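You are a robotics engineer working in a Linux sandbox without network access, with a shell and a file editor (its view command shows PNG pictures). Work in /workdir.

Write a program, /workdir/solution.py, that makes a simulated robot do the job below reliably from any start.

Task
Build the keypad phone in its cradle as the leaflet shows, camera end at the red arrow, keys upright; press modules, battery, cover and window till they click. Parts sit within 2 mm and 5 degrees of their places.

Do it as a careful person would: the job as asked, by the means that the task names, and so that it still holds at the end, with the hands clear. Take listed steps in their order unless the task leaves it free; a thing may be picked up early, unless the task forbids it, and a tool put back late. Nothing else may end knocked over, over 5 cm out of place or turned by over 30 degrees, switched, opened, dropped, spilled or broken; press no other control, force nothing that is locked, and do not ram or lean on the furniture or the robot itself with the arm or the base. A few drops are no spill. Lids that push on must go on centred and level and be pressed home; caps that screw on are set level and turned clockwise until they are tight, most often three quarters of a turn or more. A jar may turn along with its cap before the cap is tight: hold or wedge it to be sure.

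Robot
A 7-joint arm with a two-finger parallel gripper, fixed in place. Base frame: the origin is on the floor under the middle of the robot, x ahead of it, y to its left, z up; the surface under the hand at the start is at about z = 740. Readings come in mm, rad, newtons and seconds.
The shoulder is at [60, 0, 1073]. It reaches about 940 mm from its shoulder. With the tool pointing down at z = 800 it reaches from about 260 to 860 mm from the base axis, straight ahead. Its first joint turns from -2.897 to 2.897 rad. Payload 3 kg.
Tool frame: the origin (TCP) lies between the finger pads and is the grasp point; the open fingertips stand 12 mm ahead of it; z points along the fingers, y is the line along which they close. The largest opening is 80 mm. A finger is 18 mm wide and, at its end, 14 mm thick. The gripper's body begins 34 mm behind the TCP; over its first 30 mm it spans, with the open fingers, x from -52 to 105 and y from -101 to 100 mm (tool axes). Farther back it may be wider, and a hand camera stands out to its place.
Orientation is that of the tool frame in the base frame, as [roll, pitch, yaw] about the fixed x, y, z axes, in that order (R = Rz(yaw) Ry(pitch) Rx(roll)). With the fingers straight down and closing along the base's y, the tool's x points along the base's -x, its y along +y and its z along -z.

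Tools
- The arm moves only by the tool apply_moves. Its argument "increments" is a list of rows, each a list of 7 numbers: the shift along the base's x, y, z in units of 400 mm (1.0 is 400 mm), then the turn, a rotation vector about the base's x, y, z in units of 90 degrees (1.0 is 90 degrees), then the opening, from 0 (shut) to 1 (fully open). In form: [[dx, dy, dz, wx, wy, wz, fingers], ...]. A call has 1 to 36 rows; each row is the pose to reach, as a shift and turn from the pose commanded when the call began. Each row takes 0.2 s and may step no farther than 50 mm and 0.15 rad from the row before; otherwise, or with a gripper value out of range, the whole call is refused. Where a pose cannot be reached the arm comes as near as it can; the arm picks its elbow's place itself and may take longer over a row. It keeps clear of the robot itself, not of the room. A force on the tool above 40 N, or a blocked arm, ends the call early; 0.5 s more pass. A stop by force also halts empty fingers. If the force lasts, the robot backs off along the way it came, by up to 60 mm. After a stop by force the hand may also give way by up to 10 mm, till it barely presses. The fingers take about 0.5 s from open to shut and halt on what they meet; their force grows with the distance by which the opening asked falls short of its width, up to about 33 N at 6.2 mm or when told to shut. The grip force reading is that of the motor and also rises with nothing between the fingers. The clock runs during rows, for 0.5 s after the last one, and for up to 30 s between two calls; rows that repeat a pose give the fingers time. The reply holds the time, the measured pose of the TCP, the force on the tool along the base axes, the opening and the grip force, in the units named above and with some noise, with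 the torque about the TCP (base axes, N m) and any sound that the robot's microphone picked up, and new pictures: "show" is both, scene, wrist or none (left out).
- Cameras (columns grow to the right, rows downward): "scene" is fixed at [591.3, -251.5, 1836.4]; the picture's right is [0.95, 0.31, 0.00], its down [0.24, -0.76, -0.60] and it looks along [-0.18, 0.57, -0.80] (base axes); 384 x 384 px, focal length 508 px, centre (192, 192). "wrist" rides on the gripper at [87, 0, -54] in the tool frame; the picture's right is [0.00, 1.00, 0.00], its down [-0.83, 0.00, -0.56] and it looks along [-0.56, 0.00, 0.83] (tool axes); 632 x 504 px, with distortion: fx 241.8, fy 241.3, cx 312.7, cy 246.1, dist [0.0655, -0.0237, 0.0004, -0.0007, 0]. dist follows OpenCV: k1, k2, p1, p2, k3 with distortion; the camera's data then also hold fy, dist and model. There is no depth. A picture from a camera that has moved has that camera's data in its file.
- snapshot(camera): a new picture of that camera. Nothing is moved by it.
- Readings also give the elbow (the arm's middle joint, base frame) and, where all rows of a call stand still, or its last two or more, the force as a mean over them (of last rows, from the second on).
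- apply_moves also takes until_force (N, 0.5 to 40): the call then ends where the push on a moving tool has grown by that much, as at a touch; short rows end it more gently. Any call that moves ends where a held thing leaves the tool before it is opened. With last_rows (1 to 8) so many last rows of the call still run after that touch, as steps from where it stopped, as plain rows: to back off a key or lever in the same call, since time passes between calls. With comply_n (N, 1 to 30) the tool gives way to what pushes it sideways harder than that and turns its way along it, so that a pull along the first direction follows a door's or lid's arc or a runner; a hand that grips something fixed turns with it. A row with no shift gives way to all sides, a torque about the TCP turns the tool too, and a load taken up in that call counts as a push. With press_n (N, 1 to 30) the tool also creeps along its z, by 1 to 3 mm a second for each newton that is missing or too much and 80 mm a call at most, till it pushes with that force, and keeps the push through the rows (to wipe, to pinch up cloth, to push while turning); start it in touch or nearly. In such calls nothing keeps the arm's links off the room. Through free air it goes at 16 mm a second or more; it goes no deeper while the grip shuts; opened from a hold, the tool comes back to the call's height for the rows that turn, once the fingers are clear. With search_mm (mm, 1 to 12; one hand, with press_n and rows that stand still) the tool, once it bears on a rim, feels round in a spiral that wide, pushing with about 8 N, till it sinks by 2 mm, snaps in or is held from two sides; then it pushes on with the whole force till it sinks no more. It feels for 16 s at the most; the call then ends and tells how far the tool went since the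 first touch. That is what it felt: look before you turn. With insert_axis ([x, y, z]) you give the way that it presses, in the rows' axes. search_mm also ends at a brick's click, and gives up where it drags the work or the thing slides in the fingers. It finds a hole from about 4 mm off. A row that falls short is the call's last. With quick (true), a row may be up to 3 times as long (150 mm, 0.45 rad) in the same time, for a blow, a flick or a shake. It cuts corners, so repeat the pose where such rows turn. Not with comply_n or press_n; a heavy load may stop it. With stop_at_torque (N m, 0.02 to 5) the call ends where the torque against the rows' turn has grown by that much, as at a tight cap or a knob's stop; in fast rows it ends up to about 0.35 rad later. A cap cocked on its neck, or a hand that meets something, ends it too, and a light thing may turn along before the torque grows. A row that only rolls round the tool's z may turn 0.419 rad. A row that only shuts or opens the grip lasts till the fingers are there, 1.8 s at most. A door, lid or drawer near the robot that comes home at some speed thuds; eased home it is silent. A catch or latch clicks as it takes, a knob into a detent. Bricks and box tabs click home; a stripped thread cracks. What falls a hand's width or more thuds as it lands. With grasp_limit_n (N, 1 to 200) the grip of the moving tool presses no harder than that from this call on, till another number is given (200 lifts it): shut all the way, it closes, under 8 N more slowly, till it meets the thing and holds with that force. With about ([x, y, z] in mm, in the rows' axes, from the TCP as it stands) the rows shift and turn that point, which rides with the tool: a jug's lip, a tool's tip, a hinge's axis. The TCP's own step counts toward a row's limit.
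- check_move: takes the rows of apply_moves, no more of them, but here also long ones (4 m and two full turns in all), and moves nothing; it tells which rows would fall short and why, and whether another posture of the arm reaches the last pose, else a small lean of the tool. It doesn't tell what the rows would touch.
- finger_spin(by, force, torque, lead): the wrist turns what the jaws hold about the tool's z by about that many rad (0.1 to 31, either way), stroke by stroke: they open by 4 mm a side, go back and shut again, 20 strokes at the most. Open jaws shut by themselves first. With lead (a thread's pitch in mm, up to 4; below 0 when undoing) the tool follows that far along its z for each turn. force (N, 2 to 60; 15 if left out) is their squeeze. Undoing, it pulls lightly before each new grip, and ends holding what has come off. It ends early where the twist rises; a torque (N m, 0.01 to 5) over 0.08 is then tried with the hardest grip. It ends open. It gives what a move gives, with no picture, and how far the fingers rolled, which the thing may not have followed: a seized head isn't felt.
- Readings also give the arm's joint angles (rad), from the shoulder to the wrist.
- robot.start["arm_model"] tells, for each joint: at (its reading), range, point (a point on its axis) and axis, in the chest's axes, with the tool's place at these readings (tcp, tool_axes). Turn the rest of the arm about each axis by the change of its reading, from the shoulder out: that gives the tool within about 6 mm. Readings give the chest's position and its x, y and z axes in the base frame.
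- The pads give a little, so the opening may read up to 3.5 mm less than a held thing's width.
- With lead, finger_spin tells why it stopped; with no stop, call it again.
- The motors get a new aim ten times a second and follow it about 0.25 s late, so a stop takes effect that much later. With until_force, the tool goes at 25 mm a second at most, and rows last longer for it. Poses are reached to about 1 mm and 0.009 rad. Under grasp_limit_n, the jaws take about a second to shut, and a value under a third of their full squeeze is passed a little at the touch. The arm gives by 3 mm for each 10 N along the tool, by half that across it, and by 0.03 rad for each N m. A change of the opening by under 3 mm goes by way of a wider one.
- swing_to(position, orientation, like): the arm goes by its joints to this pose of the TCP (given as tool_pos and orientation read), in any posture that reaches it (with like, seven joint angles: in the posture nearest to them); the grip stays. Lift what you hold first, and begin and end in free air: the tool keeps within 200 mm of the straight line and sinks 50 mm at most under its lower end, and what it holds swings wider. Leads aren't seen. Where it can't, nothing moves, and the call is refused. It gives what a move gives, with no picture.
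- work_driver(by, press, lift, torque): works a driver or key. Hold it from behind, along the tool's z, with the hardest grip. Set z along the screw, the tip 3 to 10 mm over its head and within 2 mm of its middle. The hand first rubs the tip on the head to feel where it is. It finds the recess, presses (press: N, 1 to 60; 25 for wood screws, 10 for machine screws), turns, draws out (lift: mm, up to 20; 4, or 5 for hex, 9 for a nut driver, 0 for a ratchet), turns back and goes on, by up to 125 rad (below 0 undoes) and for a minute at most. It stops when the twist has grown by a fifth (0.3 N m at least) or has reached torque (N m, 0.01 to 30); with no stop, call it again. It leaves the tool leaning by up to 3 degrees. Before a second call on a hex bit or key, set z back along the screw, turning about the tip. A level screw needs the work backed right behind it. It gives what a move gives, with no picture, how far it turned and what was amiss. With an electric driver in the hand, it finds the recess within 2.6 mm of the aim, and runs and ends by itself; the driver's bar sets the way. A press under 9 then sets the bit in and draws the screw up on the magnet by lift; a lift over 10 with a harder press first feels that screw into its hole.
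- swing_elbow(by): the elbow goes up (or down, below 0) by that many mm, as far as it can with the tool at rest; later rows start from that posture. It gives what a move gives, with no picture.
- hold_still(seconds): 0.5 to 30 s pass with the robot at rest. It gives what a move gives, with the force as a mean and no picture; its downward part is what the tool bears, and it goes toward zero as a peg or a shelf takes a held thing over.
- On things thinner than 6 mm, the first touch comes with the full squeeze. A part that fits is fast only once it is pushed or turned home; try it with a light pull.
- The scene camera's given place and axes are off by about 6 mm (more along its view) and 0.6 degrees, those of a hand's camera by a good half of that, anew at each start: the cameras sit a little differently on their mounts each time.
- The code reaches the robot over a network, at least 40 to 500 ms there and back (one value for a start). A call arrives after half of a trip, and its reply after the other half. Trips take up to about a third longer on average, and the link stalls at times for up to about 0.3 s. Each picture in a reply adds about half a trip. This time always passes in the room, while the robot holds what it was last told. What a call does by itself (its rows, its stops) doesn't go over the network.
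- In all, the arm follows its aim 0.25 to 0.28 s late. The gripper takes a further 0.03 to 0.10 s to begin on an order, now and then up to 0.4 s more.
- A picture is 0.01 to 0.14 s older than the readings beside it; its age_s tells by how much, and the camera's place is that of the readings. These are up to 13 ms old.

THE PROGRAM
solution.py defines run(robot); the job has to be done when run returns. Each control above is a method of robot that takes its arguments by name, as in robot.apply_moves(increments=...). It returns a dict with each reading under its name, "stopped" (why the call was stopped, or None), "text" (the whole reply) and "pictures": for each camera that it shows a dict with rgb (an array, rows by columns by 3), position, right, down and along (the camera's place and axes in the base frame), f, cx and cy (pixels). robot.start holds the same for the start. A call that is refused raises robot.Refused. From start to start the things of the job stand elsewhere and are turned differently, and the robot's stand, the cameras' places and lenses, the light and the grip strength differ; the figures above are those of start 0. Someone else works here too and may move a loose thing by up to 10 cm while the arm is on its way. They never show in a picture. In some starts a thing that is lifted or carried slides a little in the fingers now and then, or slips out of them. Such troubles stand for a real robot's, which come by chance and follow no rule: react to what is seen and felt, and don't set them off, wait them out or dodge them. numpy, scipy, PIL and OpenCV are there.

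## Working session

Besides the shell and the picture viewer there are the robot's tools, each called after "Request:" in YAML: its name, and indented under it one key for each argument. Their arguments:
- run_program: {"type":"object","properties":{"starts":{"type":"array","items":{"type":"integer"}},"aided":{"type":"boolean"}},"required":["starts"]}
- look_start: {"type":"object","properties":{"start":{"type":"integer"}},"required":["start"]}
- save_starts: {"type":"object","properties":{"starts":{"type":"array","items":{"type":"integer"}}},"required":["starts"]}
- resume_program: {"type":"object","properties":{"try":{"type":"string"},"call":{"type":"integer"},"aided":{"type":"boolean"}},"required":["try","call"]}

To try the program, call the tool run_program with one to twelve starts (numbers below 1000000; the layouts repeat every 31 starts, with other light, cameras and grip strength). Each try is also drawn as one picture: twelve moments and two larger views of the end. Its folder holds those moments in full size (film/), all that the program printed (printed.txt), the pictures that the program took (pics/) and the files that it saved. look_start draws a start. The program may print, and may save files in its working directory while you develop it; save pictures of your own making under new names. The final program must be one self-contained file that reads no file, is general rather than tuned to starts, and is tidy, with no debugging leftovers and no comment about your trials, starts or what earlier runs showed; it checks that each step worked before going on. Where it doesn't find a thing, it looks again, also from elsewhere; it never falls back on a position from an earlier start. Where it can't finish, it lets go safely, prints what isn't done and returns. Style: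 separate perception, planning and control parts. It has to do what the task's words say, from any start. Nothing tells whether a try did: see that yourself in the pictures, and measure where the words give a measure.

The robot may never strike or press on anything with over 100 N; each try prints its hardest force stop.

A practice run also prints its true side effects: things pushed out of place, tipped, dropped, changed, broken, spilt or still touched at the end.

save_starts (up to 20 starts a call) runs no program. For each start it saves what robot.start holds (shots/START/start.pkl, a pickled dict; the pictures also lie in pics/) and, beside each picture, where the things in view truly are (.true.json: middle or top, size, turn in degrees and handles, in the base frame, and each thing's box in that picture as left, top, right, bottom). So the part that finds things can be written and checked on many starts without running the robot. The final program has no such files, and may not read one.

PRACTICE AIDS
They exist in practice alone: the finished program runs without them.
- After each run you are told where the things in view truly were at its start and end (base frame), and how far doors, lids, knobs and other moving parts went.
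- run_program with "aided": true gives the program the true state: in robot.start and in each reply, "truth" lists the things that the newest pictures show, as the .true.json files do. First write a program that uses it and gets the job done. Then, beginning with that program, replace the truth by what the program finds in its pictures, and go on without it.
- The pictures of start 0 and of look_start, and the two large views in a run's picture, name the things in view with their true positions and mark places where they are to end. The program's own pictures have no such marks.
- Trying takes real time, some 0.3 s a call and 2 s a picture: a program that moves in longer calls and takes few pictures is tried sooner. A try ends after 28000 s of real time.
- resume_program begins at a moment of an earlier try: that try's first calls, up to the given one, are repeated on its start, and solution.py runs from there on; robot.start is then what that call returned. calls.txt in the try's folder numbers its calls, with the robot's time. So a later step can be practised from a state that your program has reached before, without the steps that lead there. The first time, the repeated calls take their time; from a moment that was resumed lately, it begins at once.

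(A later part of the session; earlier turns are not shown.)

```bash
cd /workdir; cat src/e_scene.py src/f_plan.py
```

```text
def light_tint(view):
    """The colour of the light, from the palest bright things in the picture."""
    pixels = view.rgb[:320:2, ::2].reshape(-1, 3).astype(float)
    pixels = pixels[(pixels[:, 1] > 0.75 * view.white) & (pixels.max(1) < 250)]
    warmth = pixels[:, 0] / (pixels[:, 2] + 1)
    pale = pixels[warmth <= np.percentile(warmth, 30)]
    return np.median(pale / pale.mean(1)[:, None], 0)


def find_cradle(view, table):
    """The cradle's pose, with y towards its red arrow, or None."""
    for body in candidates(view, CRADLE, np.r_[view.camera[:2, 3], table], 330, LYING, count=4):
        arrow = right_way_round([view], CRADLE, body.pose)
        if body.rating > 0.6 and abs(arrow) > 0.45:
            return body.pose @ level((0, 0, 0), np.pi * (arrow < 0))
    return None


def covers(shape, pose, points, margin=0.0):
    return (np.abs(carry(inverse(pose), points)[..., :2]) < shape.size[:2] / 2 + margin).all(-1)


def overlap(shape, pose, other, other_pose):
    """Whether the middle of either of two things lies within the outline of the other."""
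    return covers(shape, pose, other_pose[:3, 3], 2) or covers(other, other_pose, pose[:3, 3], 2)


def turned_like(shape, pose, model):
    """Of the poses in which a symmetric shape looks the same, that which is turned most like the model."""
    step = 2 * np.pi / shape.symmetry
    return pose @ level((0, 0, 0), step * np.round(wrap(yaw_of(model) - yaw_of(pose)) / step))


def corners_of(shape, pose):
    return box_corners(shape.box(pose))[::2]


def measure(shape, pose, views, blockers=(), shift=(4, 4, 0), spread=LOOSE):
    """The body near this pose that best explains the edges in the views."""
    body = vote(Body(shape, pose, spread), views, shift, min(0.2, 6 / max(shape.size)), blockers)
    return fit([body], views, (2, 1.5, 1.5), blockers)[0]


def locate(shape, pose, views, relief, blockers):
    """A loose part near this pose: flat on what is under it, unless the views clearly show it otherwise."""
    flat = measure(shape, flattened(pose, relief.under(shape, pose)), views, blockers, spread=FLAT)
    loose = measure(shape, pose, views, blockers, (4, 4, 2 * (len(views) > 1)))
    return flat if flat.match > loose.match - (0.07 if max(shape.size) > 100 else 0.25) else loose


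def recognise(shape, pose, view, relief, blockers):
    """The part in a close view, at or around the pose at which it was last known, or None."""
    body = locate(shape, pose, [view], relief, blockers)
    if body.match < 0.8:
        others = [locate(shape, turned_like(shape, other.pose, pose), [view], relief, blockers)
                  for other in candidates(view, shape, pose[:3, 3], 110, LOOSE, count=3) if other.rating > 0.55]
        body = max([body, *others], key=lambda body: body.match + 0.1 * (body in others))
    return body if body.match > 0.5 else None


def find_mats(points, pale, cell):
    """The two places in a raster where a parts board best covers what is pale (1) and has wood (-1) around it."""
    mats, (u, v) = [], np.moveaxis(grid_points(np.eye(4), 200, 200, 1 / cell)[..., :2], -1, 0)
    for _ in range(2):
        scores = []
        for yaw in deg(np.arange(-90, 90, 3)):
            c, s = np.cos(yaw), np.sin(yaw)
            beyond = np.maximum(np.abs(c * u + s * v) - MAT.size[0] / 2, np.abs(c * v - s * u) - MAT.size[1] / 2)
            score = slide(pale, np.float32(np.select([beyond < 0, beyond < 12], [1, -1])))
            scores.append((score.max(), yaw, np.unravel_index(score.argmax(), score.shape)))
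        _, yaw, best = max(scores)
        mats.append(level(points[best], bearing(points[0, 1] - points[0, 0]) + yaw))
        pale = np.where(covers(MAT, mats[-1], points), np.float32(-1), pale)
    return mats


class Scene:
    """What is known of the table: the poses of the cradle and the parts, and what else stands there."""

    FIELD = (560, 400)      # half the width and depth of the area around the cradle that is mapped
    CELL = 5.0              # of the rasters of the ground
    STAND = 14.0            # the height of the little stands on which parts are laid out

    def __init__(self, cradle):
        self.poses = {CRADLE: cradle}
        self.mats, self.stands = [], []
        self.wood = self.depth = self.clutter = None

    @property
    def table(self):
        return self.poses[CRADLE][2, 3]

    @property
    def facing(self):
        """The direction of the red arrow."""
        return yaw_of(self.poses[CRADLE]) + np.pi / 2

    def spot(self, across, ahead):
        return carry(self.poses[CRADLE], (across, ahead, 0))

    def boxes(self, without=()):
        return [box for shape, pose in self.poses.items() if shape not in without for box in shape.boxes(pose)]

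    def taken(self, shape, pose):
        """Whether something else is known to be at the place where the shape seems to be."""
        return self.depth[self.cells(pose[:3, 3], self.CELL)] > 40 or any(
            overlap(shape, pose, other, there) for other, there in self.poses.items() if other is not shape)

    def raster(self):
        """The points of the field, and how far each lies to the right of and behind the cradle."""
        flat = grid_points(np.eye(4), *self.FIELD, 1 / self.CELL)
        return carry(self.poses[CRADLE], flat), flat[..., 0], flat[..., 1]

    def cells(self, points, cell):
        """Row and column of the points in a raster of the field."""
        flat = carry(inverse(self.poses[CRADLE]), points)[..., :2] + self.FIELD
        return tuple(np.clip(flat[..., k] / cell + 0.5, 0, 2 * self.FIELD[k] / cell).astype(int) for k in (1, 0))

    def map_ground(self, views):
        """Notes where the bare wood shows, and where the parts boards lie."""
        points, _, behind = self.raster()
        looks, seen = map(np.array, zip(*(top_view(view, points, 1 / self.CELL) for view in views)))
        hues = np.moveaxis(looks[:, 1:], 1, -1)
        wood_hue = np.median(hues[seen & (hues[..., 0] > 0.3)], 0)
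        self.wood = (seen & (np.linalg.norm(hues - wood_hue, axis=-1) < 0.5 * wood_hue[0])).any(0)
        self.mats = find_mats(points, np.float32(np.where(self.wood, -1, seen.any(0) & (behind < 160))), self.CELL)
        self.map_clutter()

    def map_clutter(self):
        """Takes all that is neither bare nor known for something that rises from the table: steeply, except
        for the leaflet, which leans back behind the cradle."""
        points, beside, behind = self.raster()
        free = self.wood | (behind < -150)
        for shape, pose in [*self.poses.items(), *((MAT, mat) for mat in self.mats)]:
            free |= covers(shape, pose, points, 12)
        labels = cv2.connectedComponents(cv2.morphologyEx(np.uint8(free), cv2.MORPH_CLOSE, np.ones((5, 5))))[1]
        blocked = labels != labels[self.cells(self.spot(0, 0), self.CELL)]
        self.depth = cv2.distanceTransform(np.uint8(blocked), cv2.DIST_L2, 5) * self.CELL
        leaning = 1.4 * self.CELL * np.cumsum(blocked & (behind > 0), 0) * blocked
        heights = np.where((np.abs(beside) < 300) & (behind > 0), leaning, 4 * self.depth)
        self.clutter = np.minimum(cv2.dilate(np.float32(heights), np.ones((3, 7))), 300)

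    def identify(self, shapes, sights):
        """Looks for the shapes in the sights (view, middle, radius) and notes where they are, the surest first."""
        found, sure = [], set()
        for view, middle, radius in sights:
            for shape in (shape for shape in shapes if shape not in sure):
                low = shape in (SHELL, COVER)
                bodies = candidates(view, shape, np.r_[middle[:2], self.table + (4 if low else self.STAND)],
                                    radius, LOOSE if low else LYING, count=3)
                found += bodies
                sure |= {shape for body in bodies if body.rating > 0.72}
            if len(sure) == len(shapes):
                break
        noted = []
        for alone, body in product((True, False), sorted(found, key=lambda body: -body.rating)):
            if body.shape not in self.poses and (
                    body.rating > 0.4 and not self.taken(body.shape, body.pose) if alone else body.rating > 0.65):
                body.pose = self.poses[body.shape] = turned_like(body.shape, body.pose, self.poses[CRADLE])
                noted.append(body)
        return noted

    def calibrate(self, parts, far_views, near_views):
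        """Fits the camera's seat together with all things, and notes the stands on which the parts lie."""
        bodies = [Body(shape, flattened(pose, self.table), FLAT)
                  for shape, pose in [(CRADLE, self.poses[CRADLE]), *((MAT, mat) for mat in self.mats)]]
        for part in parts:
            standing = part.shape not in (SHELL, COVER) and part.pose[2, 3] > self.table + self.STAND / 4
            bodies.append(Body(part.shape, flattened(part.pose, self.table + self.STAND), (10, 10, 1, 0.002, 0.002, 0.3))
                          if standing else Body(part.shape, part.pose, LOOSE))
        fit(bodies, far_views, (5, 3, 2), calibrate=True)
        covering = [body.shape.box(body.pose) for body in bodies if body.shape in (SHELL, COVER)]
        for view in near_views:
            view.blockers += covering
        fit(bodies, far_views + near_views, (5, 3, 2, 1.5), calibrate=True)
        self.mats = [body.pose for body in bodies if body.shape is MAT]
        for body in bodies:
            if body.shape is not MAT:
                self.poses[body.shape] = body.pose
            if abs(body.pose[2, 3] - self.table - self.STAND) < 2.5:
                half = 0.4 * body.shape.size[:2]
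                self.stands.append(Box(flattened(body.pose, self.table), (*-half, 0), (*half, self.STAND)))
        self.map_clutter()


class Relief:
    """The height of the known things at each place on the table."""

    def __init__(self, scene, without=()):
        self.scene = scene
        self.heights = np.full(2 * np.array(scene.FIELD[::-1]) + 1, scene.table, np.float32)
        boxes = [MAT.box(mat) for mat in scene.mats] + scene.stands + scene.boxes(without)
        for corners in sorted(map(box_corners, boxes), key=lambda corners: corners[:, 2].max()):
            hull = cv2.convexHull(np.column_stack(scene.cells(corners, 1)[::-1]).astype(np.int32))
            cv2.fillConvexPoly(self.heights, hull, float(corners[:, 2].max()))

    def at(self, points):
        return self.heights[self.scene.cells(points, 1)]

    def under(self, shape, pose):
        """The height of what would bear the shape."""
        return float(self.at(grid_points(pose, *(shape.size[:2] / 2 - 2), 0.5)).max())

    def clearance(self, points):
        """By how much the points pass over the known things, and over the clutter."""
        clutter = self.scene.table + self.scene.clutter[self.scene.cells(points, self.scene.CELL)]
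        return (points[..., 2] - self.at(points)).min(), (points[..., 2] - clutter).min()


# ======================================================================================
# Planning
# ======================================================================================

SHOULDER = np.array([60.0, 0.0, 1073.0])
TWIST_MIDDLE, TWIST_SPAN = deg(45), deg(150)

# pose: of the tool in the part's frame; width: of the part between the pads; room: left at each side
# on the way down; cost: how much worse it is than the best grip.
Grip = namedtuple("Grip", "pose width room cost")

# grips: with which the part can be fitted; entry: the height over its seat from which it is let down;
# press: where the fingertips press it, and how far apart; force: with which, at most; clicks: when home.
Step = namedtuple("Step", "shape base seat grips entry press force clicks")

ACROSS, ALONG = deg(270), deg(180)      # the tool's yaw on a part when the fingers close across or along it

# Where one side wall can be pinched, with a finger inside: y, its thickness, and how low that finger may go.
RAILS = {SHELL: [(y, 2, 5) for y in (-36, -18, 0, 18, 36)], COVER: [(-42, 6.4, 0), (-25, 6.4, 0), (-8, 6.4, 0), (28.5, 8.7, 0)]}


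def fingertips_at(x, y, height, yaw, lean=0.0):
    """The tool pose that has the lowest edge of the fingertips at this height."""
    return downward((x, y, height + FINGER_WIDTH / 2 * abs(np.sin(lean))), yaw, lean) @ frame((0, 0, -TIP))


def fitting_grips(width, height, yaw, places=(0,)):
    return [Grip(fingertips_at(0, y, height, yaw + flip), width, room, rank / 3 + (3 - room) / 2)
            for rank, y in enumerate(places) for flip in (0, np.pi) for room in (3, 1.5)]


def moving_grips(shape):
    """All kinds of grips, good enough to take the part somewhere else."""
    width, length = shape.size[:2]
    spread = np.linspace(-0.38, 0.38, 7)
    sites = [(0, y, ACROSS, width, -2, abs(y) / 40) for y in (spread * length if length > 40 else [0])]
    sites += [(x, 0, ALONG, length, -2, abs(x) / 40) for x in (spread * width if width > 40 else [0]) if length < 70]
    sites += [(side * (width - thickness) / 2, y, ACROSS, thickness, lowest, 2.5)
              for y, thickness, lowest in RAILS.get(shape, ()) for side in (-1, 1)]
    grips = []
    for (x, y, yaw, between, lowest, cost), height, lean, flip, room in product(
            sites, (-2, 0.7, 2.5, 5.2, 6.5), deg([0, -10, 10, -20, 20, -30, 30]), (0, np.pi), (3, 1.5)):
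        depth = shape.faces[0].z - height - FINGER_WIDTH / 2 * abs(np.sin(lean))
        if height >= lowest and depth > 0.8:
            cost += 3 * abs(lean) + 1.5 * max(3 - depth, 0) + (height < 0) + (3 - room) / 2
            grips.append(Grip(fingertips_at(x, y, height, yaw + flip, lean), between, room, cost))
    return grips


def step(shape, base, y, z, grips, entry=3.5, press=(0, 0), force=12.0, clicks=True):
    return Step(shape, base, frame((0, y, z)), grips, entry, press, force, clicks)


OFF_CENTRE = (0, -15, 15, -30, 30)
STEPS = [
    step(SHELL, CRADLE, 0, 12, fitting_grips(56, 4.5, ACROSS, OFF_CENTRE), 7.5, (0, 46), 5, clicks=False),
    step(CAMERA, SHELL, 49, 2.2, fitting_grips(12, 3, ACROSS, [-8]), press=(-8, 0)),
    step(PORT, SHELL, -53, 2.2, fitting_grips(28, 3.6, ACROSS), 5, press=(3.5, 0)),
    step(SPEAKER, SHELL, 29, 2.2, fitting_grips(15, 3.6, ALONG)),
    step(MOTOR, SHELL, 11, 2.2, fitting_grips(15, 3, ACROSS)),
    step(BATTERY, SHELL, -21, 2.2, fitting_grips(46, 3.8, ALONG)),
    step(BOARD, SHELL, 0, 7.8, fitting_grips(49.4, 2.6, ACROSS, (-5, -20, -35)), 7, (7, 0), 5, clicks=False),
    step(EARPIECE, BOARD, 53.5, 1.8, fitting_grips(6, 3, ALONG), press=(-4, 0)),
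    step(DISPLAY, BOARD, 28.5, 1.8, fitting_grips(42, 3, ACROSS)),
    step(CALL_KEYS, BOARD, -2.3, 1.8, fitting_grips(42, 4, ACROSS), force=4, clicks=False),
    step(NUMBER_KEYS, BOARD, -33.7, 1.8, fitting_grips(42, 4, ACROSS), force=4, clicks=False),
    step(COVER, SHELL, 0, 9.3, fitting_grips(56, 4, ACROSS, OFF_CENTRE), 9, (-5, 46), 25),
    step(WINDOW, COVER, 28.5, 8.6, fitting_grips(44, 0.4, ACROSS), press=(0, 16)),
]


def spare_reach(tool):
    """How much farther the arm could stretch at this pose of the tool."""
    wrist = carry(tool, (0, 0, -207)) - SHOULDER
    along = wrist @ tool[:3, 2]
    return 712 - np.hypot(along, np.sqrt(wrist @ wrist - along ** 2) - 88)


def outward(tool):
    return bearing(tool[:3, 3] - SHOULDER)


def within_reach(tool):
    """The pose, drawn in towards the shoulder as far as needed."""
    while spare_reach(tool) < 0:
        tool = shifted(tool, -2 * heading(outward(tool)))
    return tool


def tipped_into_reach(tool, pivot):
    """The pose, tipped about the pivot by the few degrees that the arm may need at the end of its reach."""
    for angle in deg(np.arange(0, 4.6, 0.25)):
        tipped = frame(pivot, -angle * heading(outward(tool) + np.pi / 2)) @ frame(-pivot) @ tool
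        if spare_reach(tipped) >= 0:
            break
    return tipped


def twist_of(tool):
    """How far the hand is turned from holding its camera towards the robot."""
    return TWIST_MIDDLE + wrap(yaw_of(tool) - outward(tool) - np.pi - TWIST_MIDDLE)


@lru_cache(maxsize=100)
def hand_points(gap):
    """The lowest points of the fingers, the palm and the camera, in the tool frame."""
    tips = [(x, gap / 2 + y, TIP) for x in np.linspace(-9, 9, 7) for y in np.linspace(0, FINGER_THICKNESS, 8)]
    shanks = [(x, gap / 2 + y, -5) for x in (-11, 0, 11) for y in (20, 25)]
    palm = [(x, y, -34) for x in (-35, 0, 35) for y in (50, 75, 101)]
    rest = [(x, y, -34) for x in (-52, 60, 90, 125) for y in (0, 25, 50)]
    half = np.array(tips + shanks + palm + rest)
    return np.vstack([half, half * (1, -1, 1)])


def fault(tool, gap, relief):
    """How far a pose is from being of use: 0 if the arm reaches it and the hand is clear of everything."""
    things, clutter = relief.clearance(carry(tool, hand_points(gap)))
    twist = abs(twist_of(tool) - TWIST_MIDDLE) - TWIST_SPAN
    return max(-spare_reach(tool), 0) + 100 * max(twist, 0) + 3 * max(0.3 - things, 0) + 0.1 * max(-clutter, 0)


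def grip_cost(grip, pose, relief):
    tool = pose @ grip.pose
    return grip.cost + 0.3 * abs(twist_of(tool)) + 10 * fault(tool, grip.width + 2 * grip.room, relief)


def best_fitting_grip(step, pose, goal, relief):
    """(cost, grip) for taking the part from its pose straight to its seat."""
    def cost(grip):
        tool = tipped_into_reach(raised(goal @ grip.pose, 10), goal[:3, 3])
        return grip_cost(grip, pose, relief) + 0.3 * abs(twist_of(tool)) + 10 * fault(tool, grip.width, relief)
    return min(((cost(grip), grip) for grip in step.grips), key=lambda option: option[0])


def choose_grip(step, pose, goal, relief):
    """A grip for the part, and whether it can be fitted with that or has to be laid down somewhere else first."""
    cost, grip = best_fitting_grip(step, pose, goal, relief)
    if tilt_of(pose) > (0.14 if step.shape in (SHELL, COVER) else 0.02):
        cost = np.inf
    if cost > 6:
        other = min(moving_grips(step.shape), key=lambda grip: grip_cost(grip, pose, relief))
        if grip_cost(other, pose, relief) + 3 < cost:
            return other, False
    return grip, True


def choose_spot(step, held, gap, start, goal, scene, relief):
    """A free, flat place near by at which the held part can be laid down and then gripped for fitting."""
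    half = step.shape.size[:2] / 2
    hull = cv2.convexHull(np.float32(np.vstack([corners_of(MAT, mat)[:, :2] for mat in scene.mats])))
    places = grid_points(frame(scene.spot(0, 0)), 420, 420, 1 / 8).reshape(-1, 3)
    places = places[[cv2.pointPolygonTest(hull, place[:2].tolist(), True) > min(half) + 5 for place in places]]
    ways = np.linalg.norm(places - start[:3, 3], axis=1) + np.linalg.norm(places - goal[:3, 3], axis=1)
    room = np.array([24, 24 if step.grips[0].width != step.shape.size[0] and half[1] < 30 else 6])
    options = []
    for turn in deg([0, 180, 90, -90]):
        lying = level((0, 0, 0), yaw_of(goal) + turn)
        bearing_points, free_points = (grid_points(lying, *size, 1 / 5).reshape(-1, 3) for size in (half + 4, half + room))
        heights = relief.at(places[:, None] + bearing_points).min(1)
        usable = (relief.at(places[:, None] + free_points).max(1) < heights + 0.5) & (heights < scene.table + 8)
        for index in sorted(np.flatnonzero(usable), key=ways.__getitem__)[::3][:60]:
            pose = shifted(lying, (*places[index, :2], heights[index]))
            cost = (ways[index] / 100 + 10 * fault(raised(pose @ inverse(held), 4), gap + 6, relief)
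                    + min(best_fitting_grip(step, pose, goal, relief)[0], 10))
            options.append((cost, pose))
    return min(options, key=lambda option: option[0])[1] if options else None


def overlook(point, distance, facing):
    """A tool pose that has the point in the middle of the camera's free field, as steeply as the reach allows."""
    sighted = carry(CAMERA_SEAT, np.array([0, -0.3, 0.955]) * distance)
    for lean in deg(np.arange(18, -1, -3)):
        turn = downward((0, 0, 0), facing + np.pi, lean)
        tool = shifted(turn, point - carry(turn, sighted))
        if spare_reach(tool) > 0:
            break
    return within_reach(tool)


def close_view(point, facing, relief):
    """A tool pose with the camera close above the point, turned aside or drawn back where it has to be."""
    options = [downward(point + height * UP, facing + np.pi + turn) @ frame((-62, 0, 0))
               for height in (42, 80) for turn in deg([0, 60, -60, 90, -90])]
    tool = min(options, key=lambda tool: fault(tool, 80, relief))
    return clear_of_things(within_reach(raised(tool, max(-spare_reach(tool), 0))), relief)


def clear_of_things(tool, relief):
    return raised(tool, max(10 - min(relief.clearance(carry(tool, hand_points(80)))), 0))


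def sweep(start, goal):
    """Poses along the straight line between two, turning the way round that the wrist allows."""
    spin = twist_of(goal) - twist_of(start) + wrap(outward(goal) - outward(start))
    tip = turn_of(level((0, 0, 0), -spin) @ goal @ inverse(start))
    shift = goal[:3, 3] - start[:3, 3]
    count = int(max(np.linalg.norm(shift) / 8, abs(spin) / 0.04, np.linalg.norm(tip) / 0.04)) + 1
    return [frame(start[:3, 3] + k * shift, (level((0, 0, 0), k * spin) @ frame(turn=k * tip) @ start)[:3, :3])
            for k in np.linspace(0, 1, count + 1)]


def route(start, goal, points, margin, relief):
    """The poses across from over the start to over the goal, so high that the points that ride with the tool
    pass everything by the margin.  Where that is lower, the hand turns at a place nearer to the robot."""
    height = max(start[2, 3], goal[2, 3])
    start, goal = raised(start, height - start[2, 3]), raised(goal, height - goal[2, 3])
    options = []
    for retreat in (0, 70, 140):
        middle = (start[:3, 3] + goal[:3, 3]) / 2 - retreat * heading(relief.scene.facing)
        stops = [start, frame(middle, start[:3, :3]), frame(middle, goal[:3, :3]), goal] if retreat else [start, goal]
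        poses = [pose for here, there in zip(stops, stops[1:]) for pose in sweep(here, there)]
        things, clutter = relief.clearance(np.array([carry(pose, points) for pose in poses]))
        lift = max(margin - things, -clutter, 0)
        strain = max(-min(map(spare_reach, poses)) - 3, 0) + 100 * any(
            abs(twist_of(pose) - TWIST_MIDDLE) > TWIST_SPAN + 0.1 for pose in poses)
        options.append((lift + retreat / 8 + 5 * strain, [raised(pose, lift) for pose in poses]))
        if options[0][0] < 10:
            break
    return min(options, key=lambda option: option[0])[1]
```

```bash
cd /workdir; cat src/g_arm.py src/h_job.py
```

```text
# ======================================================================================
# Control
# ======================================================================================

class Arm:
    """The robot, moved by absolute poses of its tool."""

    GIVE = 0.3              # mm by which the arm gives along the tool for each newton

    def __init__(self, robot):
        self.robot, self.mount = robot, Mount()
        self.chance = np.random.default_rng(0)
        self.bias = np.zeros(3)
        self.opening = min(robot.start["finger_gap"], 80.0)
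        self.snaps = self.pops = 0
        self.read(robot.start)
        self.aim = self.tool

    def read(self, reply):
        """Takes in a reply.  The tool's pose is kept in the frame in which the hand camera's place is given."""
        self.reply, self.gap, self.view = reply, reply["finger_gap"], None
        self.joints = np.array(reply["joint angles"])
        self.force = np.array(reply.get("mean force") or reply["contact_force"], float)
        text = reply.get("text") or ""
        heard = " ".join(line for line in text.splitlines() if line.startswith("heard"))
        self.snaps += heard.count("snap") + heard.count("click")
        self.pops += heard.count("pop")
        self.halted = bool(reply.get("stopped")) or "out of reach" in text
        picture = (reply.get("pictures") or {}).get("wrist")
        if picture is None:
            self.tool = frame(reply["tool_pos"] + self.bias, Rotation.from_euler("xyz", reply["orientation"]).as_matrix())
        else:
            self.view = View(picture, self.gap, self.mount)
            self.tool, self.bias = self.view.tool, self.view.tool[:3, 3] - reply["tool_pos"]

    def rows_to(self, poses):
        return [[*((pose[:3, 3] - self.aim[:3, 3]) / 400).tolist(),
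                 *(turn_of(pose[:3, :3] @ self.aim[:3, :3].T) / (np.pi / 2)).tolist(),
                 float(np.clip(self.opening / 80, 0, 1))] for pose in poses]

    def send(self, poses, **options):
        """One call.  Rows count from the pose last commanded, which is not reported and so is followed here."""
        self.read(self.robot.apply_moves(increments=self.rows_to(poses), **options))
        loaded = np.linalg.norm(self.force) > 2.5
        if self.halted:
            self.aim = self.tool
        elif "press_n" in options:
            self.aim = raised(self.tool, -self.GIVE * self.force[2])
        elif loaded:
            self.aim = poses[-1]
        else:
            lag = offset(self.tool, poses[-1])
            lag *= 0.35 if np.linalg.norm(lag[:3]) < 2 else 1
            self.aim = poses[-1] @ frame(lag[:3], lag[3:])
        return not self.halted

    def move(self, *waypoints, step=40.0, turn=0.13, opening=None, rest=0, look=False, **options):
        """Goes through the waypoints in straight lines; tells whether nothing halted it."""
        if opening is not None:
            self.opening = opening
        poses = interpolate([self.aim, *waypoints], step, turn) or [self.aim]
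        poses += poses[-1:] * max(rest, look)
        while poses:
            batch, poses = poses[:36], poses[36:]
            if not self.send(batch, **({"show": "wrist"} if look and not poses else {}), **options):
                return False
        return True

    def glide(self, *waypoints, step=4.0, **options):
        """Like move, but with the compliant controller, whose short steps land more exactly."""
        return self.move(*waypoints, step=step, comply_n=30, **options)

    def look(self, *waypoints, **options):
        self.move(*waypoints, look=True, **options)
        if self.view is None:
            self.move(look=True)
        return self.view

    def settle(self, target, tolerance=0.2, lever=20.0, tries=10):
        """Brings the tool to rest on the target.  Tiny steps are not followed, so each try swings out and back."""
        self.glide(target, rest=1)
        for count in range(tries):
            error = offset(self.tool, target)
            if np.hypot(*error[:2]) + lever * max(abs(error[5]) - 0.004, 0) < tolerance * (1 + count / tries):
                return True
            aim = self.aim @ frame(-error[:3] / (1.5 + count), -error[3:] / (1.5 + count))
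            swing = self.chance.choice((-1, 1), 3) * self.chance.uniform(1.3, 2.5, 3)
            swing[:2] *= np.abs(self.tool[:2, 3] - target[:2, 3]) > tolerance / 2
            self.send([shifted(aim, (*swing[:2], 0)), aim], comply_n=30)
        return False

    def reach_down(self, target):
        """Lowers the open fingers round a part; tells whether they got there without meeting anything."""
        if not self.move(raised(target, 2), step=2.5, until_force=4):
            return False
        self.glide(target, rest=2)
        for _ in range(4):
            error = offset(self.tool, target)
            if abs(error[2]) < 0.25 and abs(error[1]) < 0.6 or self.force[2] > 2:
                break
            self.send([raised(self.aim, 2), self.aim @ frame(-error[:3] / 2)], comply_n=30)
        return abs(offset(self.tool, target)[2]) < 1

    def bear_down(self, force, lowest):
        """Goes down in short steps until the tool pushes with the force, is as low as that, or something clicks."""
        snaps = self.snaps
        for _ in range(30):
            missing = force - self.force[2]
            if missing <= 0 or self.snaps > snaps or self.tool[2, 3] <= lowest:
                break
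            stride = max(0.8, 0.25 * missing * (self.force[2] > 2))
            if not self.glide(raised(self.aim, -stride), rest=2):
                break
        return self.snaps > snaps

    def wiggle(self, radius):
        """Rubs round in a widening spiral at the same height, and comes back."""
        centre = self.aim
        self.glide(*(shifted(centre, radius * min(0.5 + k / 16, 1) * heading(k * np.pi / 4)) for k in range(16)),
                   centre, rest=2)

    def shut(self, force):
        self.move(opening=0, grasp_limit_n=force, rest=6, look=True)

    def let_go(self):
        """Takes the push off what is held, opens a little and rises clear of it."""
        if self.force[2] > 2:
            self.glide(raised(self.aim, self.GIVE * self.force[2] - 0.4), rest=2)
        self.move(opening=self.gap + 3, rest=3)
        released = self.tool
        self.rise()
        return released

    def rise(self, by=12.0):
        self.move(raised(self.aim, by), step=4)


# ======================================================================================
# The job
# ======================================================================================

# The part in the hand: its pose in the tool frame, and the view of it as the fingers had just shut.
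Hold = namedtuple("Hold", "shape pose view")

GRIP_FORCE = 22.0

# Places to look at, to the right of and behind the cradle's middle, and how far the hand is turned for that.
SURVEY = [(-185, -60, 0), (185, -60, 0), (40, -50, deg(-60)), (-40, -50, deg(60))]
FARTHER = [(-300, 20, 0), (300, 20, 0), (-150, -170, 0), (150, -170, 0)]


def lift_of(shape, pose, seat):
    """How far the highest corner of a part's underside stands over its seat."""
    return (corners_of(shape, pose)[:, 2] - seat[2, 3]).max()


def is_seated(body, seat):
    error = offset(body.pose, seat)
    return (body.match > 0.4 and np.hypot(*error[:2]) < 1.5 and abs(error[5]) < deg(3)
            and lift_of(body.shape, body.pose, seat) < 1.1)


def is_near(shape, pose, seat):
    error = offset(pose, seat)
    return np.hypot(*error[:2]) < 6 and abs(error[5]) < 0.3 and lift_of(shape, pose, seat) < 7


class Assembler:
    """Does the steps of the leaflet one by one, and checks each."""

    def __init__(self, robot):
        self.arm, self.start = Arm(robot), robot.start
        self.scene = self.hold = None
        self.done, self.phone_views, self.regrips = set(), [], 0

    def seat(self, step):
        return self.scene.poses[step.base] @ step.seat

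    def travel(self, target, opening=None, look=False):
        """Goes up, across and down to the target, just high enough to pass over everything."""
        arm, hold = self.arm, self.hold
        points = hand_points(round(arm.gap if opening is None else opening))
        if hold:
            underside = grid_points(hold.pose, *(hold.shape.size[:2] / 2 + 4), 0.25)
            points = np.vstack([points, underside.reshape(-1, 3)])
        poses = route(arm.aim, target, points, 6 if hold else 10, Relief(self.scene, [hold.shape] if hold else []))
        return arm.move(poses[0], poses[0], *poses[3:-1:3], poses[-1], poses[-1], target,
                        step=25, opening=opening, look=look)

    def look_from(self, target, opening=80):
        self.travel(target, opening, look=True)
        return self.arm.view or self.arm.look()

    # ---- finding things ------------------------------------------------------------------

    def find_cradle(self):
        """Looks down on where the scene camera points, then around that."""
        arm, camera = self.arm, self.start["pictures"]["scene"]
        table = 740.0
        middle = camera["position"] + camera["along"] * (table - camera["position"][2]) / camera["along"][2]
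        for turn, nearer in product(deg([0, -18, 18, -36, 36]), (1, 0.8)):
            point = carry(level((0, 0, 0), turn), middle * (nearer, nearer, 1))
            view = arm.look(overlook(point, 360, bearing(point)), opening=80)
            arm.mount.tint = light_tint(view)
            pose = find_cradle(view, table)
            if pose is not None:
                return flattened(pose, table), view
        return None, None

    def feel_table(self, cradle):
        """The table's height, from a touch on the cradle's plate."""
        arm, plate = self.arm, CRADLE.faces[0].z
        touch = within_reach(cradle @ fingertips_at(0, 0, plate, ACROSS))
        arm.move(raised(touch, 40), raised(touch, 14), opening=10)
        arm.move(raised(touch, -14), step=1.5, until_force=2)
        arm.glide(raised(arm.aim, -2), step=1, rest=2)
        table = arm.tool[2, 3] - TIP - plate
        arm.rise(30)
        return table

    def survey(self):
        """Finds the cradle and the parts, and calibrates the hand camera on them."""
        arm = self.arm
        cradle, first = self.find_cradle()
        if cradle is None:
            return False
        scene = self.scene = Scene(cradle)
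        far = [arm.look(overlook(scene.spot(x, y), 295, scene.facing + turn)) for x, y, turn in SURVEY]
        body = Body(CRADLE, cradle, (20, 20, 3, 0.001, 0.001, 0.1))
        fit([body], [first], (3, 2))
        fit([body], [first, *far], (12, 8, 5, 3), calibrate=True)
        near = [arm.look(within_reach(body.pose @ fingertips_at(0, 0, 100, ACROSS + turn) @ frame((-55, 0, 0))))
                for turn in deg([70, -70, 0])]
        table = self.feel_table(flattened(body.pose, body.pose[2, 3]))
        body = Body(CRADLE, body.pose, FLAT, prior=flattened(body.pose, table))
        fit([body], [first, *far], (5, 3, 2), calibrate=True)
        scene.poses[CRADLE] = flattened(body.pose, table)
        scene.map_ground([first, *far])
        parts = scene.identify([step.shape for step in STEPS],
                               [(view, scene.spot(175 * np.sign(x), -40), 240) for view, (x, _, _) in zip(far, SURVEY)])
        scene.calibrate([part for part in parts if part.rating > 0.55], [first, *far], near)
        self.phone_views = near[-1:]
        return True

    def search(self, shape, near=None):
        """Looks for a part round the place where it was lost, then over the whole table."""
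        scene = self.scene
        places = [(scene.spot(x, y), 295, turn) for x, y, turn in SURVEY + FARTHER]
        if near is not None:
            places.insert(0, (np.r_[near[:2], scene.table], 200, 0))
        sights = ((self.look_from(clear_of_things(overlook(point, distance, scene.facing + turn), Relief(scene))),
                   point, 0.85 * distance) for point, distance, turn in places)
        return bool(scene.identify([shape], sights))

    def sight(self, shape):
        """A close view of a loose part, from which its pose is brought up to date; None if it can't be found."""
        scene, last = self.scene, None
        for _ in range(4):
            if shape not in scene.poses and not self.search(shape, last):
                continue
            view = self.look_from(close_view(scene.poses[shape][:3, 3], scene.facing, Relief(scene)))
            pose = scene.poses.pop(shape)
            body, last = recognise(shape, pose, view, Relief(scene), scene.boxes()), pose[:3, 3]
            if body:
                scene.poses[shape] = body.pose
                return view
        return None

    def find_base(self, shape, views):
        """Brings the pose of something that parts are built onto up to date, and that of the parts clicked into it."""
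        scene = self.scene
        body = Body(shape, scene.poses[shape], (1, 1, *FLAT[2:5], 0.02))
        fit([body], views, (4, 3, 2, 1.5), scene.boxes(without=[shape, *([self.hold.shape] if self.hold else [])]))
        scene.poses[shape] = body.pose
        for step in STEPS:
            if step.base is shape and step.clicks and step.shape in self.done:
                scene.poses[step.shape] = self.seat(step)
        return body

    # ---- handling parts ------------------------------------------------------------------

    def grasp(self, shape, grip, above):
        """Takes a part that was just seen in the view from above."""
        arm, scene = self.arm, self.scene
        target = scene.poses[shape] @ grip.pose
        hover = max(8.0, shape.size[2] + 3 + TIP - grip.pose[2, 3])
        view = self.look_from(raised(target, hover), grip.width + 2 * grip.room)
        blockers = scene.boxes(without=[shape])
        body = locate(shape, scene.poses[shape], [above, view], Relief(scene, [shape]), blockers)
        still_there = fit([Body(shape, body.pose, FLAT)], [view], (1.5,), blockers)[0].match > 0.35
        if not still_there:
            return False
        scene.poses[shape] = body.pose
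        if not arm.reach_down(body.pose @ grip.pose):
            arm.rise()
            return False
        arm.shut(GRIP_FORCE)
        if not -7 < arm.gap - grip.width < 2.5 or arm.gap < 0.4:
            arm.let_go()
            return False
        lying = offset(body.pose, arm.tool @ inverse(grip.pose))
        across = np.abs(grip.pose[:3, 1]) > 0.5
        lying[:3][across], lying[5] = 0, 0
        expected = arm.tool @ inverse(grip.pose) @ frame(lying[:3], lying[3:])
        spread = (*np.where(across, 1, 0.002), 1e-4, 1e-4, 0.01)
        held = fit([Body(shape, expected, spread)], [arm.view], (3, 2, 1.5), blockers)[0]
        self.hold = Hold(shape, inverse(arm.tool) @ held.pose, arm.view)
        return True

    def bring(self, target, look=False):
        """Carries the held part to the target; if it falls on the way, notes where."""
        arm, hold = self.arm, self.hold
        arrived = self.travel(target, look=look)
        if not arrived:
            arm.move(rest=4)
        if abs(arm.gap - hold.view.gap) < min(3, hold.view.gap / 2):
            return arrived or self.travel(target, look=look)
        self.hold = None
        pose = arm.tool @ hold.pose
        self.scene.poses[hold.shape] = flattened(pose, Relief(self.scene, [hold.shape]).under(hold.shape, pose))
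        return False

    def release(self):
        self.scene.poses[self.hold.shape] = self.arm.let_go() @ self.hold.pose
        self.hold = None

    def lay_down(self, step):
        """Puts the held part on a free spot from which it can be taken afresh."""
        arm, hold = self.arm, self.hold
        spot = choose_spot(step, hold.pose, round(arm.gap), arm.tool @ hold.pose, self.seat(step),
                           self.scene, Relief(self.scene, [hold.shape]))
        target = (self.scene.poses[hold.shape] if spot is None else spot) @ inverse(hold.pose)
        if self.bring(raised(target, 5)):
            arm.bear_down(2, target[2, 3] - 4)
            self.release()

    def fetch(self, step):
        """Takes the part in a grip with which it can be fitted, moving it to a better place first if need be."""
        scene, shape = self.scene, step.shape
        for _ in range(6):
            view = self.sight(shape)
            if view is None:
                return False
            grip, fitting = choose_grip(step, scene.poses[shape], self.seat(step), Relief(scene, [shape]))
            if self.grasp(shape, grip, view):
                if fitting:
                    return True
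                self.lay_down(step)
        return False

    def insert(self, step):
        """Carries the held part to its seat and lets it down there; if it has slid in the fingers, it is laid aside."""
        arm = self.arm

        def over_seat(height):
            place = raised(self.seat(step), height)
            return tipped_into_reach(place @ inverse(self.hold.pose), place[:3, 3])

        if not self.bring(over_seat(step.entry + 6.5), look=True):
            return self.lay_down(step) if self.hold else None
        view, (shape, before, first_view) = arm.view, self.hold
        pose = slid_pose(shape, before, first_view, view)
        moved = np.linalg.norm(corners_of(shape, pose) - corners_of(shape, before), axis=1).max()
        self.hold = Hold(shape, pose, view)
        if moved > 1.2 and self.regrips < 3:
            self.regrips += 1
            return self.lay_down(step)
        view.blockers.append(step.shape.box(view.tool @ pose, 0.5))
        self.find_base(step.base, [*self.phone_views, view])
        arm.settle(over_seat(step.entry), 0.2, max(step.shape.size) / 2)
        arm.bear_down(3, over_seat(-1.5)[2, 3])
        return self.release()

    def inspect(self, step):
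        """Looks at a part that lies at its seat, from the side and from above, and at what it is built onto."""
        scene, shape = self.scene, step.shape
        aside = within_reach(self.seat(step) @ fingertips_at(0, 0, 16, ACROSS))
        views = [self.look_from(aside), self.look_from(close_view(self.seat(step)[:3, 3], scene.facing, Relief(scene)))]
        self.phone_views = views[1:]
        self.find_base(step.base, views)
        blockers = scene.boxes(without=[shape])
        body = max((measure(shape, pose, views, blockers, (3, 3, 2)) for pose in (scene.poses[shape], self.seat(step))),
                   key=lambda body: body.match)
        scene.poses[shape] = body.pose
        return body, views

    def push_home(self, step, rub):
        """Presses a part with the fingertips; one that lies beside its seat is first drawn there with a light push."""
        arm, seat = self.arm, self.seat(step)
        pose = self.scene.poses[step.shape]
        pad = fingertips_at(0, step.press[0], step.shape.size[2], ACROSS)
        start, end = (tipped_into_reach(flattened(p, seat[2, 3]) @ pad, seat[:3, 3]) for p in (pose, seat))
        lift, lowest = max(lift_of(step.shape, pose, seat), 1.5), end[2, 3] - 1
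        self.travel(raised(start, lift + 4), opening=step.press[1])
        arm.glide(raised(start, lift + 1.5), rest=1)
        snaps = arm.snaps
        if rub and not arm.bear_down(2.5, lowest):
            arm.glide(raised(end, arm.aim[2, 3] - end[2, 3]), step=0.8, turn=0.02, rest=2)
            if arm.snaps == snaps and arm.force[2] > 1.5:
                arm.wiggle(1.8)
        if arm.snaps == snaps:
            arm.bear_down(step.force, lowest)
        if arm.snaps > snaps:
            arm.glide(raised(arm.aim, -1.5), rest=2)
        arm.rise()

    def secure(self, step, since):
        """Sees to it that a part at its seat is home.  `since`: the clicks and pops that were heard before it came."""
        arm, shape = self.arm, step.shape
        for attempt in range(4):
            body, views = self.inspect(step)
            seat = self.seat(step)
            if arm.snaps - arm.pops > since if step.clicks else is_seated(body, seat):
                self.done.add(shape)
                self.scene.poses[shape] = flattened(seat if step.clicks else body.pose, seat[2, 3])
                if any(other.base is shape for other in STEPS):
                    self.find_base(shape, views)
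                self.review(views)
                return True
            if attempt == 3 or body.match < 0.3 or not is_near(shape, body.pose, seat):
                return False
            self.push_home(step, rub=attempt > 0 or np.hypot(*offset(body.pose, seat)[:2]) > 0.7)

    def review(self, views):
        """Checks that the keypads, which only lie in their places, are still there until they are covered."""
        scene = self.scene
        for step in STEPS:
            shape = step.shape
            if shape in (CALL_KEYS, NUMBER_KEYS) and shape in self.done and COVER not in self.done:
                body = measure(shape, scene.poses[shape], views, scene.boxes(without=[shape]), (2, 2, 1))
                if not is_seated(body, self.seat(step)):
                    self.done.remove(shape)
                    scene.poses[shape] = body.pose

    def do(self, step):
        self.regrips, since = 0, self.arm.snaps - self.arm.pops
        for _ in range(8):
            pose = self.scene.poses.get(step.shape)
            if pose is not None and is_near(step.shape, pose, self.seat(step)) and self.secure(step, since):
                return True
            if not self.fetch(step):
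                return False
            self.insert(step)
        return False

    def build(self):
        """Returns the steps that are not done."""
        if self.survey():
            for _ in range(2 * len(STEPS)):
                step = next((step for step in STEPS if step.shape not in self.done), None)
                if step is None or not self.do(step):
                    break
        return [step for step in STEPS if step.shape not in self.done]

    def withdraw(self):
        if self.hold:
            self.arm.bear_down(2, self.scene.table)
            self.release()
        if self.scene:
            self.travel(downward(self.scene.spot(0, -100) + 170 * UP, self.scene.facing + np.pi), opening=80)


def run(robot):
    assembler = Assembler(robot)
    left = assembler.build()
    assembler.withdraw()
    print("Not done: " + ", ".join(step.shape.name for step in left) if left else "The phone is assembled.")
```

```bash
cd /workdir; cat dev/trace.py dev/debug.py dev/lib.py dev/sum.py dev/t30.py dev/ed.py; nproc; free -g; df -h /workdir | tail -1
```

```text
LOG=open('log.txt','w')
def say(*a): print(*a,file=LOG,flush=True)
def tr(sh):
    t=SPY.T.get([k for k,s in NAMES.items() if s is sh][0]); return 'T%s y%s t%s z%s'%(t['centre'][:2],t['yaw'],t['tilt'],t['foot_top_z']) if t else ''
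def ps(p): return '(%.1f %.1f %.1f y%.1f t%.1f)'%(*p[:3,3],np.degrees(yaw_of(p)),np.degrees(tilt_of(p)))
def spy(owner,name,text):
    f=getattr(owner,name) if owner else globals()[name]
    def g(*a,**k):
        r=f(*a,**k)
        try: t=text(r,*a,**k)
        except Exception as e: t='trace error %r'%e
        if t: say('%d/%d %s %s'%(SPY.n,SPY.pics,name,t))
        return r
    setattr(owner,name,g) if owner else globals().__setitem__(name,g)
def keep(s,tag):
    pickle.dump(dict(error=s.arm.mount.error,tint=s.arm.mount.tint,poses={k.name:v for k,v in s.scene.poses.items()},mats=s.scene.mats,stands=[tuple(b) for b in s.scene.stands],wood=s.scene.wood,T=SPY.T),open('state%d.pkl'%SPY.n,'wb')); return tag
def gs(g): return 'at(%.0f %.0f %.1f) yaw%.0f lean%.0f room%.1f'%(*g.pose[:2,3],g.pose[2,3]-TIP,np.degrees(yaw_of(g.pose)),np.degrees(tilt_of(g.pose)),g.room)
spy(Assembler,'survey',lambda r,s:keep(s,'%s table %.2f %s'%(six(offset(s.arm.mount.error,np.eye(4))),s.scene.table,ps(s.scene.poses[CRADLE]))))
spy(Scene,'identify',lambda r,s,*a:' '.join('%s %.2f %s'%(b.shape.name[-6:],b.rating,ps(b.pose) if len(r)==1 else '') for b in r) or 'none')
spy(None,'recognise',lambda r,sh,p,*a:'%s %s -> %s %s'%(sh.name,ps(p),'%s m%.2f'%(ps(r.pose),r.match) if r else None,tr(sh)))
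spy(None,'choose_grip',lambda r,*a:'%s %s'%(gs(r[0]),r[1]))
spy(None,'choose_spot',lambda r,*a:ps(r) if r is not None else 'None')
spy(Arm,'reach_down',lambda r,s,t:'%s %s f%.1f'%(r,six(offset(s.tool,t)),s.force[2]) if not r or s.force[2]>1.5 else '')
def gr(r,s,sh,g,v):
    t='%s %s gap%.1f'%(r,ps(s.scene.poses[sh]),s.arm.gap)
    if r:
        p=s.arm.tool@s.hold.pose; b=fit([Body(sh,p,(1,1,.1,.02,.02,.05))],[s.arm.view],(3,2,1.5))[0]; m=fit([Body(sh,p,[1e-4]*6)],[s.arm.view],(1.5,))[0].match
        t+=' m%.2f %s free m%.2f %s'%(m,six(offset(g.pose@s.hold.pose,np.eye(4))),b.match,six(offset(b.pose,p)))
    return t
spy(Assembler,'grasp',gr)
spy(Assembler,'bring',lambda r,s,*a,**k:'' if r else 'FAILED hold=%s tool %s'%(bool(s.hold),ps(s.arm.tool)))
spy(None,'slid_pose',lambda r,sh,h,a,b:'%.2f %s'%(np.linalg.norm(corners_of(sh,r)-corners_of(sh,h),axis=1).max(),six(offset(r,h))))
_fb=Assembler.find_base
def fb(s,shape,views):
    p=s.scene.poses[shape]; b=_fb(s,shape,views); o=offset(b.pose,p)
    if s.hold or np.hypot(*o[:2])>.3 or b.match<.6: say('   base %s m%.2f moved %.2f %.2f %.1f'%(shape.name[-5:],b.match,o[0],o[1],o[5]*1e3))
    return b
Assembler.find_base=fb
spy(Arm,'settle',lambda r,s,t,*a:'' if r else 'FAILED %s'%six(offset(s.tool,t)))
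spy(Arm,'bear_down',lambda r,s,f,low:'%s f%.1f/%.0f z%+.2f side %.1f %.1f'%('SNAP' if r else '',s.force[2],f,s.tool[2,3]-low,*s.force[:2]))
spy(Arm,'wiggle',lambda r,s,*a:'f%.1f'%s.force[2])
spy(Assembler,'inspect',lambda r,s,st:'%s m%.2f lift%.2f %s'%(six(offset(r[0].pose,s.seat(st))),r[0].match,lift_of(st.shape,r[0].pose,s.seat(st)),tr(st.shape)))
_is=is_seated
def is_seated(b,seat):
    r=_is(b,seat)
    if not r: say('   not seated',b.shape.name,six(offset(b.pose,seat)),'m%.2f lift%.2f'%(b.match,lift_of(b.shape,b.pose,seat)))
    return r
spy(Assembler,'do',lambda r,s,st:keep(s,'%s %s t=%.0f cpu=%.0f\n'%(st.shape.name,r,s.arm.reply['time_s'],time.process_time())))
_run=run
def run(r):
    global SPY
    SPY=Spy(r); SPY.say=say
    try: _run(SPY)
    except Exception:
        import traceback; say(traceback.format_exc()); print(traceback.format_exc()[-300:])


import pickle, time
np.set_printoptions(precision=2,suppress=True,linewidth=160)
NAMES={'back shell':SHELL,'main board':BOARD,'number keypad':NUMBER_KEYS,'call keypad':CALL_KEYS,'charging port':PORT,'flat battery':BATTERY,'vibration motor':MOTOR,'loudspeaker':SPEAKER,'square camera':CAMERA,'display':DISPLAY,'earpiece':EARPIECE,'front cover':COVER,'screen window':WINDOW}
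def true_pose(t): return level([*t['centre'][:2],t['foot_top_z'][0]+(0 if t['tilt']==0 else 3)],deg(t['yaw']))
def six(v): return '[%.2f %.2f %.2f | %.1f %.1f %.1f]'%tuple(np.array(v)*[1,1,1,1e3,1e3,1e3])
class Spy:
    def __init__(s,robot): s.r=robot; s.start=robot.start; s.n=0; s.T={}; s.all={}; s.note(robot.start); s.Refused=robot.Refused; s.pics=0; s.say=print
    def note(s,r):
        for t in r.get('truth') or []: s.T[t['name']]=t; s.all[t['name'],tuple(t['centre'])]=t
    def __getattr__(s,name):
        f=getattr(s.r,name)
        def call(**k):
            r=f(**k); s.n+=1; s.note(r); s.pics+=len(r.get('pictures') or {})
            if name!='check_move':
                extra=[l for l in r['text'].split('\n') if not any(l.startswith(p) for p in ('time_s','tool_pos','orientation','contact_force','moment','finger_gap','gripper_force','joint','elbow','chest','mean force'))]
                extra=[l for l in extra if l.strip() and 'picture' not in l.lower()[:12] and '.png' not in l and not l.startswith('stops so far')]
                if extra: s.say('   #%d'%s.n,' / '.join(extra)[:200])
            return r
        return call
import glob,sys,pickle
sys.path.insert(0,'/workdir/dev')
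for f in sorted(glob.glob('/workdir/src/[a-z]_*.py')): exec(compile(open(f).read(),f,'exec'))
import vis
from vis import save,grid,load
np.set_printoptions(precision=2,suppress=True,linewidth=160)
NAMES={'back shell':SHELL,'main board':BOARD,'number keypad':NUMBER_KEYS,'call keypad':CALL_KEYS,'charging port':PORT,'flat battery':BATTERY,'vibration motor':MOTOR,'loudspeaker':SPEAKER,'square camera':CAMERA,'display':DISPLAY,'earpiece':EARPIECE,'front cover':COVER,'screen window':WINDOW}
def true_pose(t): return level([*t['centre'][:2],t['foot_top_z'][0]+(0 if t['tilt']==0 else 3)],deg(t['yaw']))
def overlay(view,bodies,zoom=4,pad=12,size=None,reach=1.5,blockers=()):
    px=np.vstack([view.project(box_corners(b.shape.box(b.pose))) for b in bodies])
    lo=np.maximum(px.min(0)-pad,0).astype(int); hi=np.minimum(px.max(0)+pad,(632,504)).astype(int)
    if (hi-lo).min()<4: return np.zeros((10,10,3),np.uint8)
    if size: zoom=size/max(hi-lo)
    im=cv2.resize(view.rgb[lo[1]:hi[1],lo[0]:hi[0]],None,fx=zoom,fy=zoom,interpolation=cv2.INTER_CUBIC)
    for b in bodies:
        e=find_edges(view,b,reach,blockers)
        if not e.expected: continue
        err,_,w=edge_errors(view,b,e)
        for q,er,wt in zip(view.project(w),err,e.weight):
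            c=(255,0,255) if wt==0 else (0,255,255) if abs(er)<0.7 else (255,0,0)
            cv2.circle(im,tuple(((q-lo+0.5)*zoom-0.5).round().astype(int).tolist()),1,c,-1)
    return im
def flat(view,pose,z,w,h,s):
    u=(np.arange(int(w*s))-(int(w*s)-1)/2)/s; v=-(np.arange(int(h*s))-(int(h*s)-1)/2)/s
    P=carry(pose,np.stack(np.broadcast_arrays(u[None,:],v[:,None],z),-1))
    q=view.project(P).astype(np.float32)
    return cv2.remap(view.rgb,q[...,0],q[...,1],cv2.INTER_CUBIC)
import json,os
def state(run,n=None):
    fs=sorted(glob.glob(f'/workdir/runs/{run}/state*.pkl'),key=lambda f:int(f.split('state')[-1][:-4] or 0))
    return pickle.load(open(fs[-1] if n is None else f'/workdir/runs/{run}/state{n}.pkl','rb'))
def pic(run,n,mount=None,gap=80):
    p=json.load(open(f'/workdir/runs/{run}/pics/{n:03d}_wrist.json')); p['rgb']=cv2.imread(f'/workdir/runs/{run}/pics/{n:03d}_wrist.png')[...,::-1].copy()
    for k in ('position','right','down','along','dist'): p[k]=np.array(p[k])
    return View(p,gap,mount or Mount())
def mount_of(st):
    m=Mount(); m.error,m.tint=st['error'],st['tint']; return m
def six(v): return '[%.2f %.2f %.2f | %.1f %.1f %.1f]'%tuple(np.array(v)*[1,1,1,1e3,1e3,1e3])
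BY={s.name:s for s in [CRADLE,*NAMES.values()]}
def scene_of(st):
    S=Scene(st['poses']['cradle']); S.poses={BY[n]:p for n,p in st['poses'].items()}; S.mats=st['mats']; S.stands=[Box(*b) for b in st['stands']]; S.wood=st['wood']; S.map_clutter(); return S
def gs(g): return '(%.0f %.0f %.1f) %.0f l%.0f r%.1f'%(*g.pose[:2,3],g.pose[2,3]-TIP,np.degrees(yaw_of(g.pose)),np.degrees(tilt_of(g.pose)),g.room)
def ps(p): return '(%.1f %.1f %.1f y%.1f t%.1f)'%(*p[:3,3],np.degrees(yaw_of(p)),np.degrees(tilt_of(p)))
def nth(run,k,mount=None,gap=80):
    fs=sorted(glob.glob(f'/workdir/runs/{run}/pics/*_wrist.json'),key=lambda f:int(os.path.basename(f).split('_')[0]))
    return pic(run,int(os.path.basename(fs[k]).split('_')[0]),mount,gap)
import sys,re,glob
"""one line for each start: what happened to each part"""
for d in sorted(glob.glob('/workdir/runs/%s_start*'%sys.argv[1]),key=lambda d:int(d.split('start')[-1])):
    out=[];cur=''
    try: L=open(d+'/log.txt').read().split('\n')
    except: continue
    for l in L:
        w=l.split()
        if not w: continue
        if 'Traceback' in l: cur+=' CRASH'
        if 'heard: pop' in l or ('heard' in l and 'snap' not in l): cur+='{%s}'%l.split('heard:')[1].split('/')[0].strip()[:12]
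        if 'out of reach' in l: cur+='R'
        if '40 N' in l or 'too high' in l or 'blocked' in l: cur+='F!'
        if len(w)<2: continue
        if w[1]=='identify' and len(w)<12: cur+='?'
        elif w[1]=='recognise':
            if '-> None' in l: cur+='n'
            else:
                a=re.findall(r'\((\S+) (\S+) (\S+) y(\S+) t(\S+)\)',l); 
                if abs(float(a[0][0])-float(a[1][0]))+abs(float(a[0][1])-float(a[1][1]))>8 and not cur.endswith('D'): cur+='m'
        elif w[1]=='grasp': cur+='g' if w[2]=='True' else 'x'
        elif w[1]=='bring': cur+='D' if 'hold=False' in l else 'B'
        elif w[1]=='slid_pose' and float(w[2])>.5: cur+='s%.0f'%float(w[2])
        elif w[1]=='choose_spot': cur+='L'
        elif w[1]=='wiggle': cur+='w'
        elif w[1]=='inspect': cur+='i'
        elif w[1]=='bear_down' and 'SNAP' in l: cur+='*'
        elif w[0]=='not': cur+='~'
        elif w[1]=='do':
            n=re.search(r'do (.*) (True|False) t=(\d+)',l)
            nm=n.group(1).split(); nm=(nm[0] if 'keypad' in nm else nm[-1])[:4]
            if cur not in ('gi','g*i','gi*i') or n.group(2)=='False': out.append('%s:%s%s'%(nm,cur,'' if n.group(2)=='True' else ' FAIL'))
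            cur=''; t=n.group(3)
    print(d.split('start')[-1],'t=%s'%t if 't' in dir() else '',' '.join(out),cur,'=>',open(d+'/printed.txt').read().strip()[-60:])
from lib import *
import time
for k in range(11):
    S=scene_of(pickle.load(open('/tmp/scene%d.pkl'%k,'rb'))); t=time.time()
    for st in STEPS:
        sh=st.shape; goal=S.poses[st.base]@st.seat; R=Relief(S,[sh]); p=S.poses[sh]
        if tilt_of(p)<.02: p=flattened(p,R.under(sh,p))
        g,ok=choose_grip(st,p,goal,R); c,g0=best_fitting_grip(st,p,goal,R)
        if c>1.2:
            print(k,sh.name,'direct %.1f'%c,gs(g0),'fault %.1f'%fault(p@g0.pose,g0.width+2*g0.room,R),end=' ')
            if not ok:
                sp=choose_spot(st,inverse(g.pose),round(g.width),p,goal,S,R)
                print('MOVE %.1f'%grip_cost(g,p,R),gs(g),offset(sp,S.poses[CRADLE])[[0,1,2,5]].round(1) if sp is not None else None,'%.1f'%best_fitting_grip(st,sp,goal,R)[0] if sp is not None else '',end='')
            print()
        S.poses[sh]=goal
print(time.time()-t)
def sub(f,a,b):
    f='/workdir/'+f; s=open(f).read(); assert s.count(a)==1,(f,a,s.count(a)); open(f,'w').write(s.replace(a,b))
def between(f,a,b,new):
    f='/workdir/'+f; s=open(f).read(); i=s.index(a); j=s.index(b,i+1) if b else len(s); open(f,'w').write(s[:i]+new+s[j:])
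2
               total        used        free      shared  buff/cache   available
Mem:               3           0           3           0           0           3
Swap:              0           0           0
/dev/vda        252G  2.7G   79G   4% /
```

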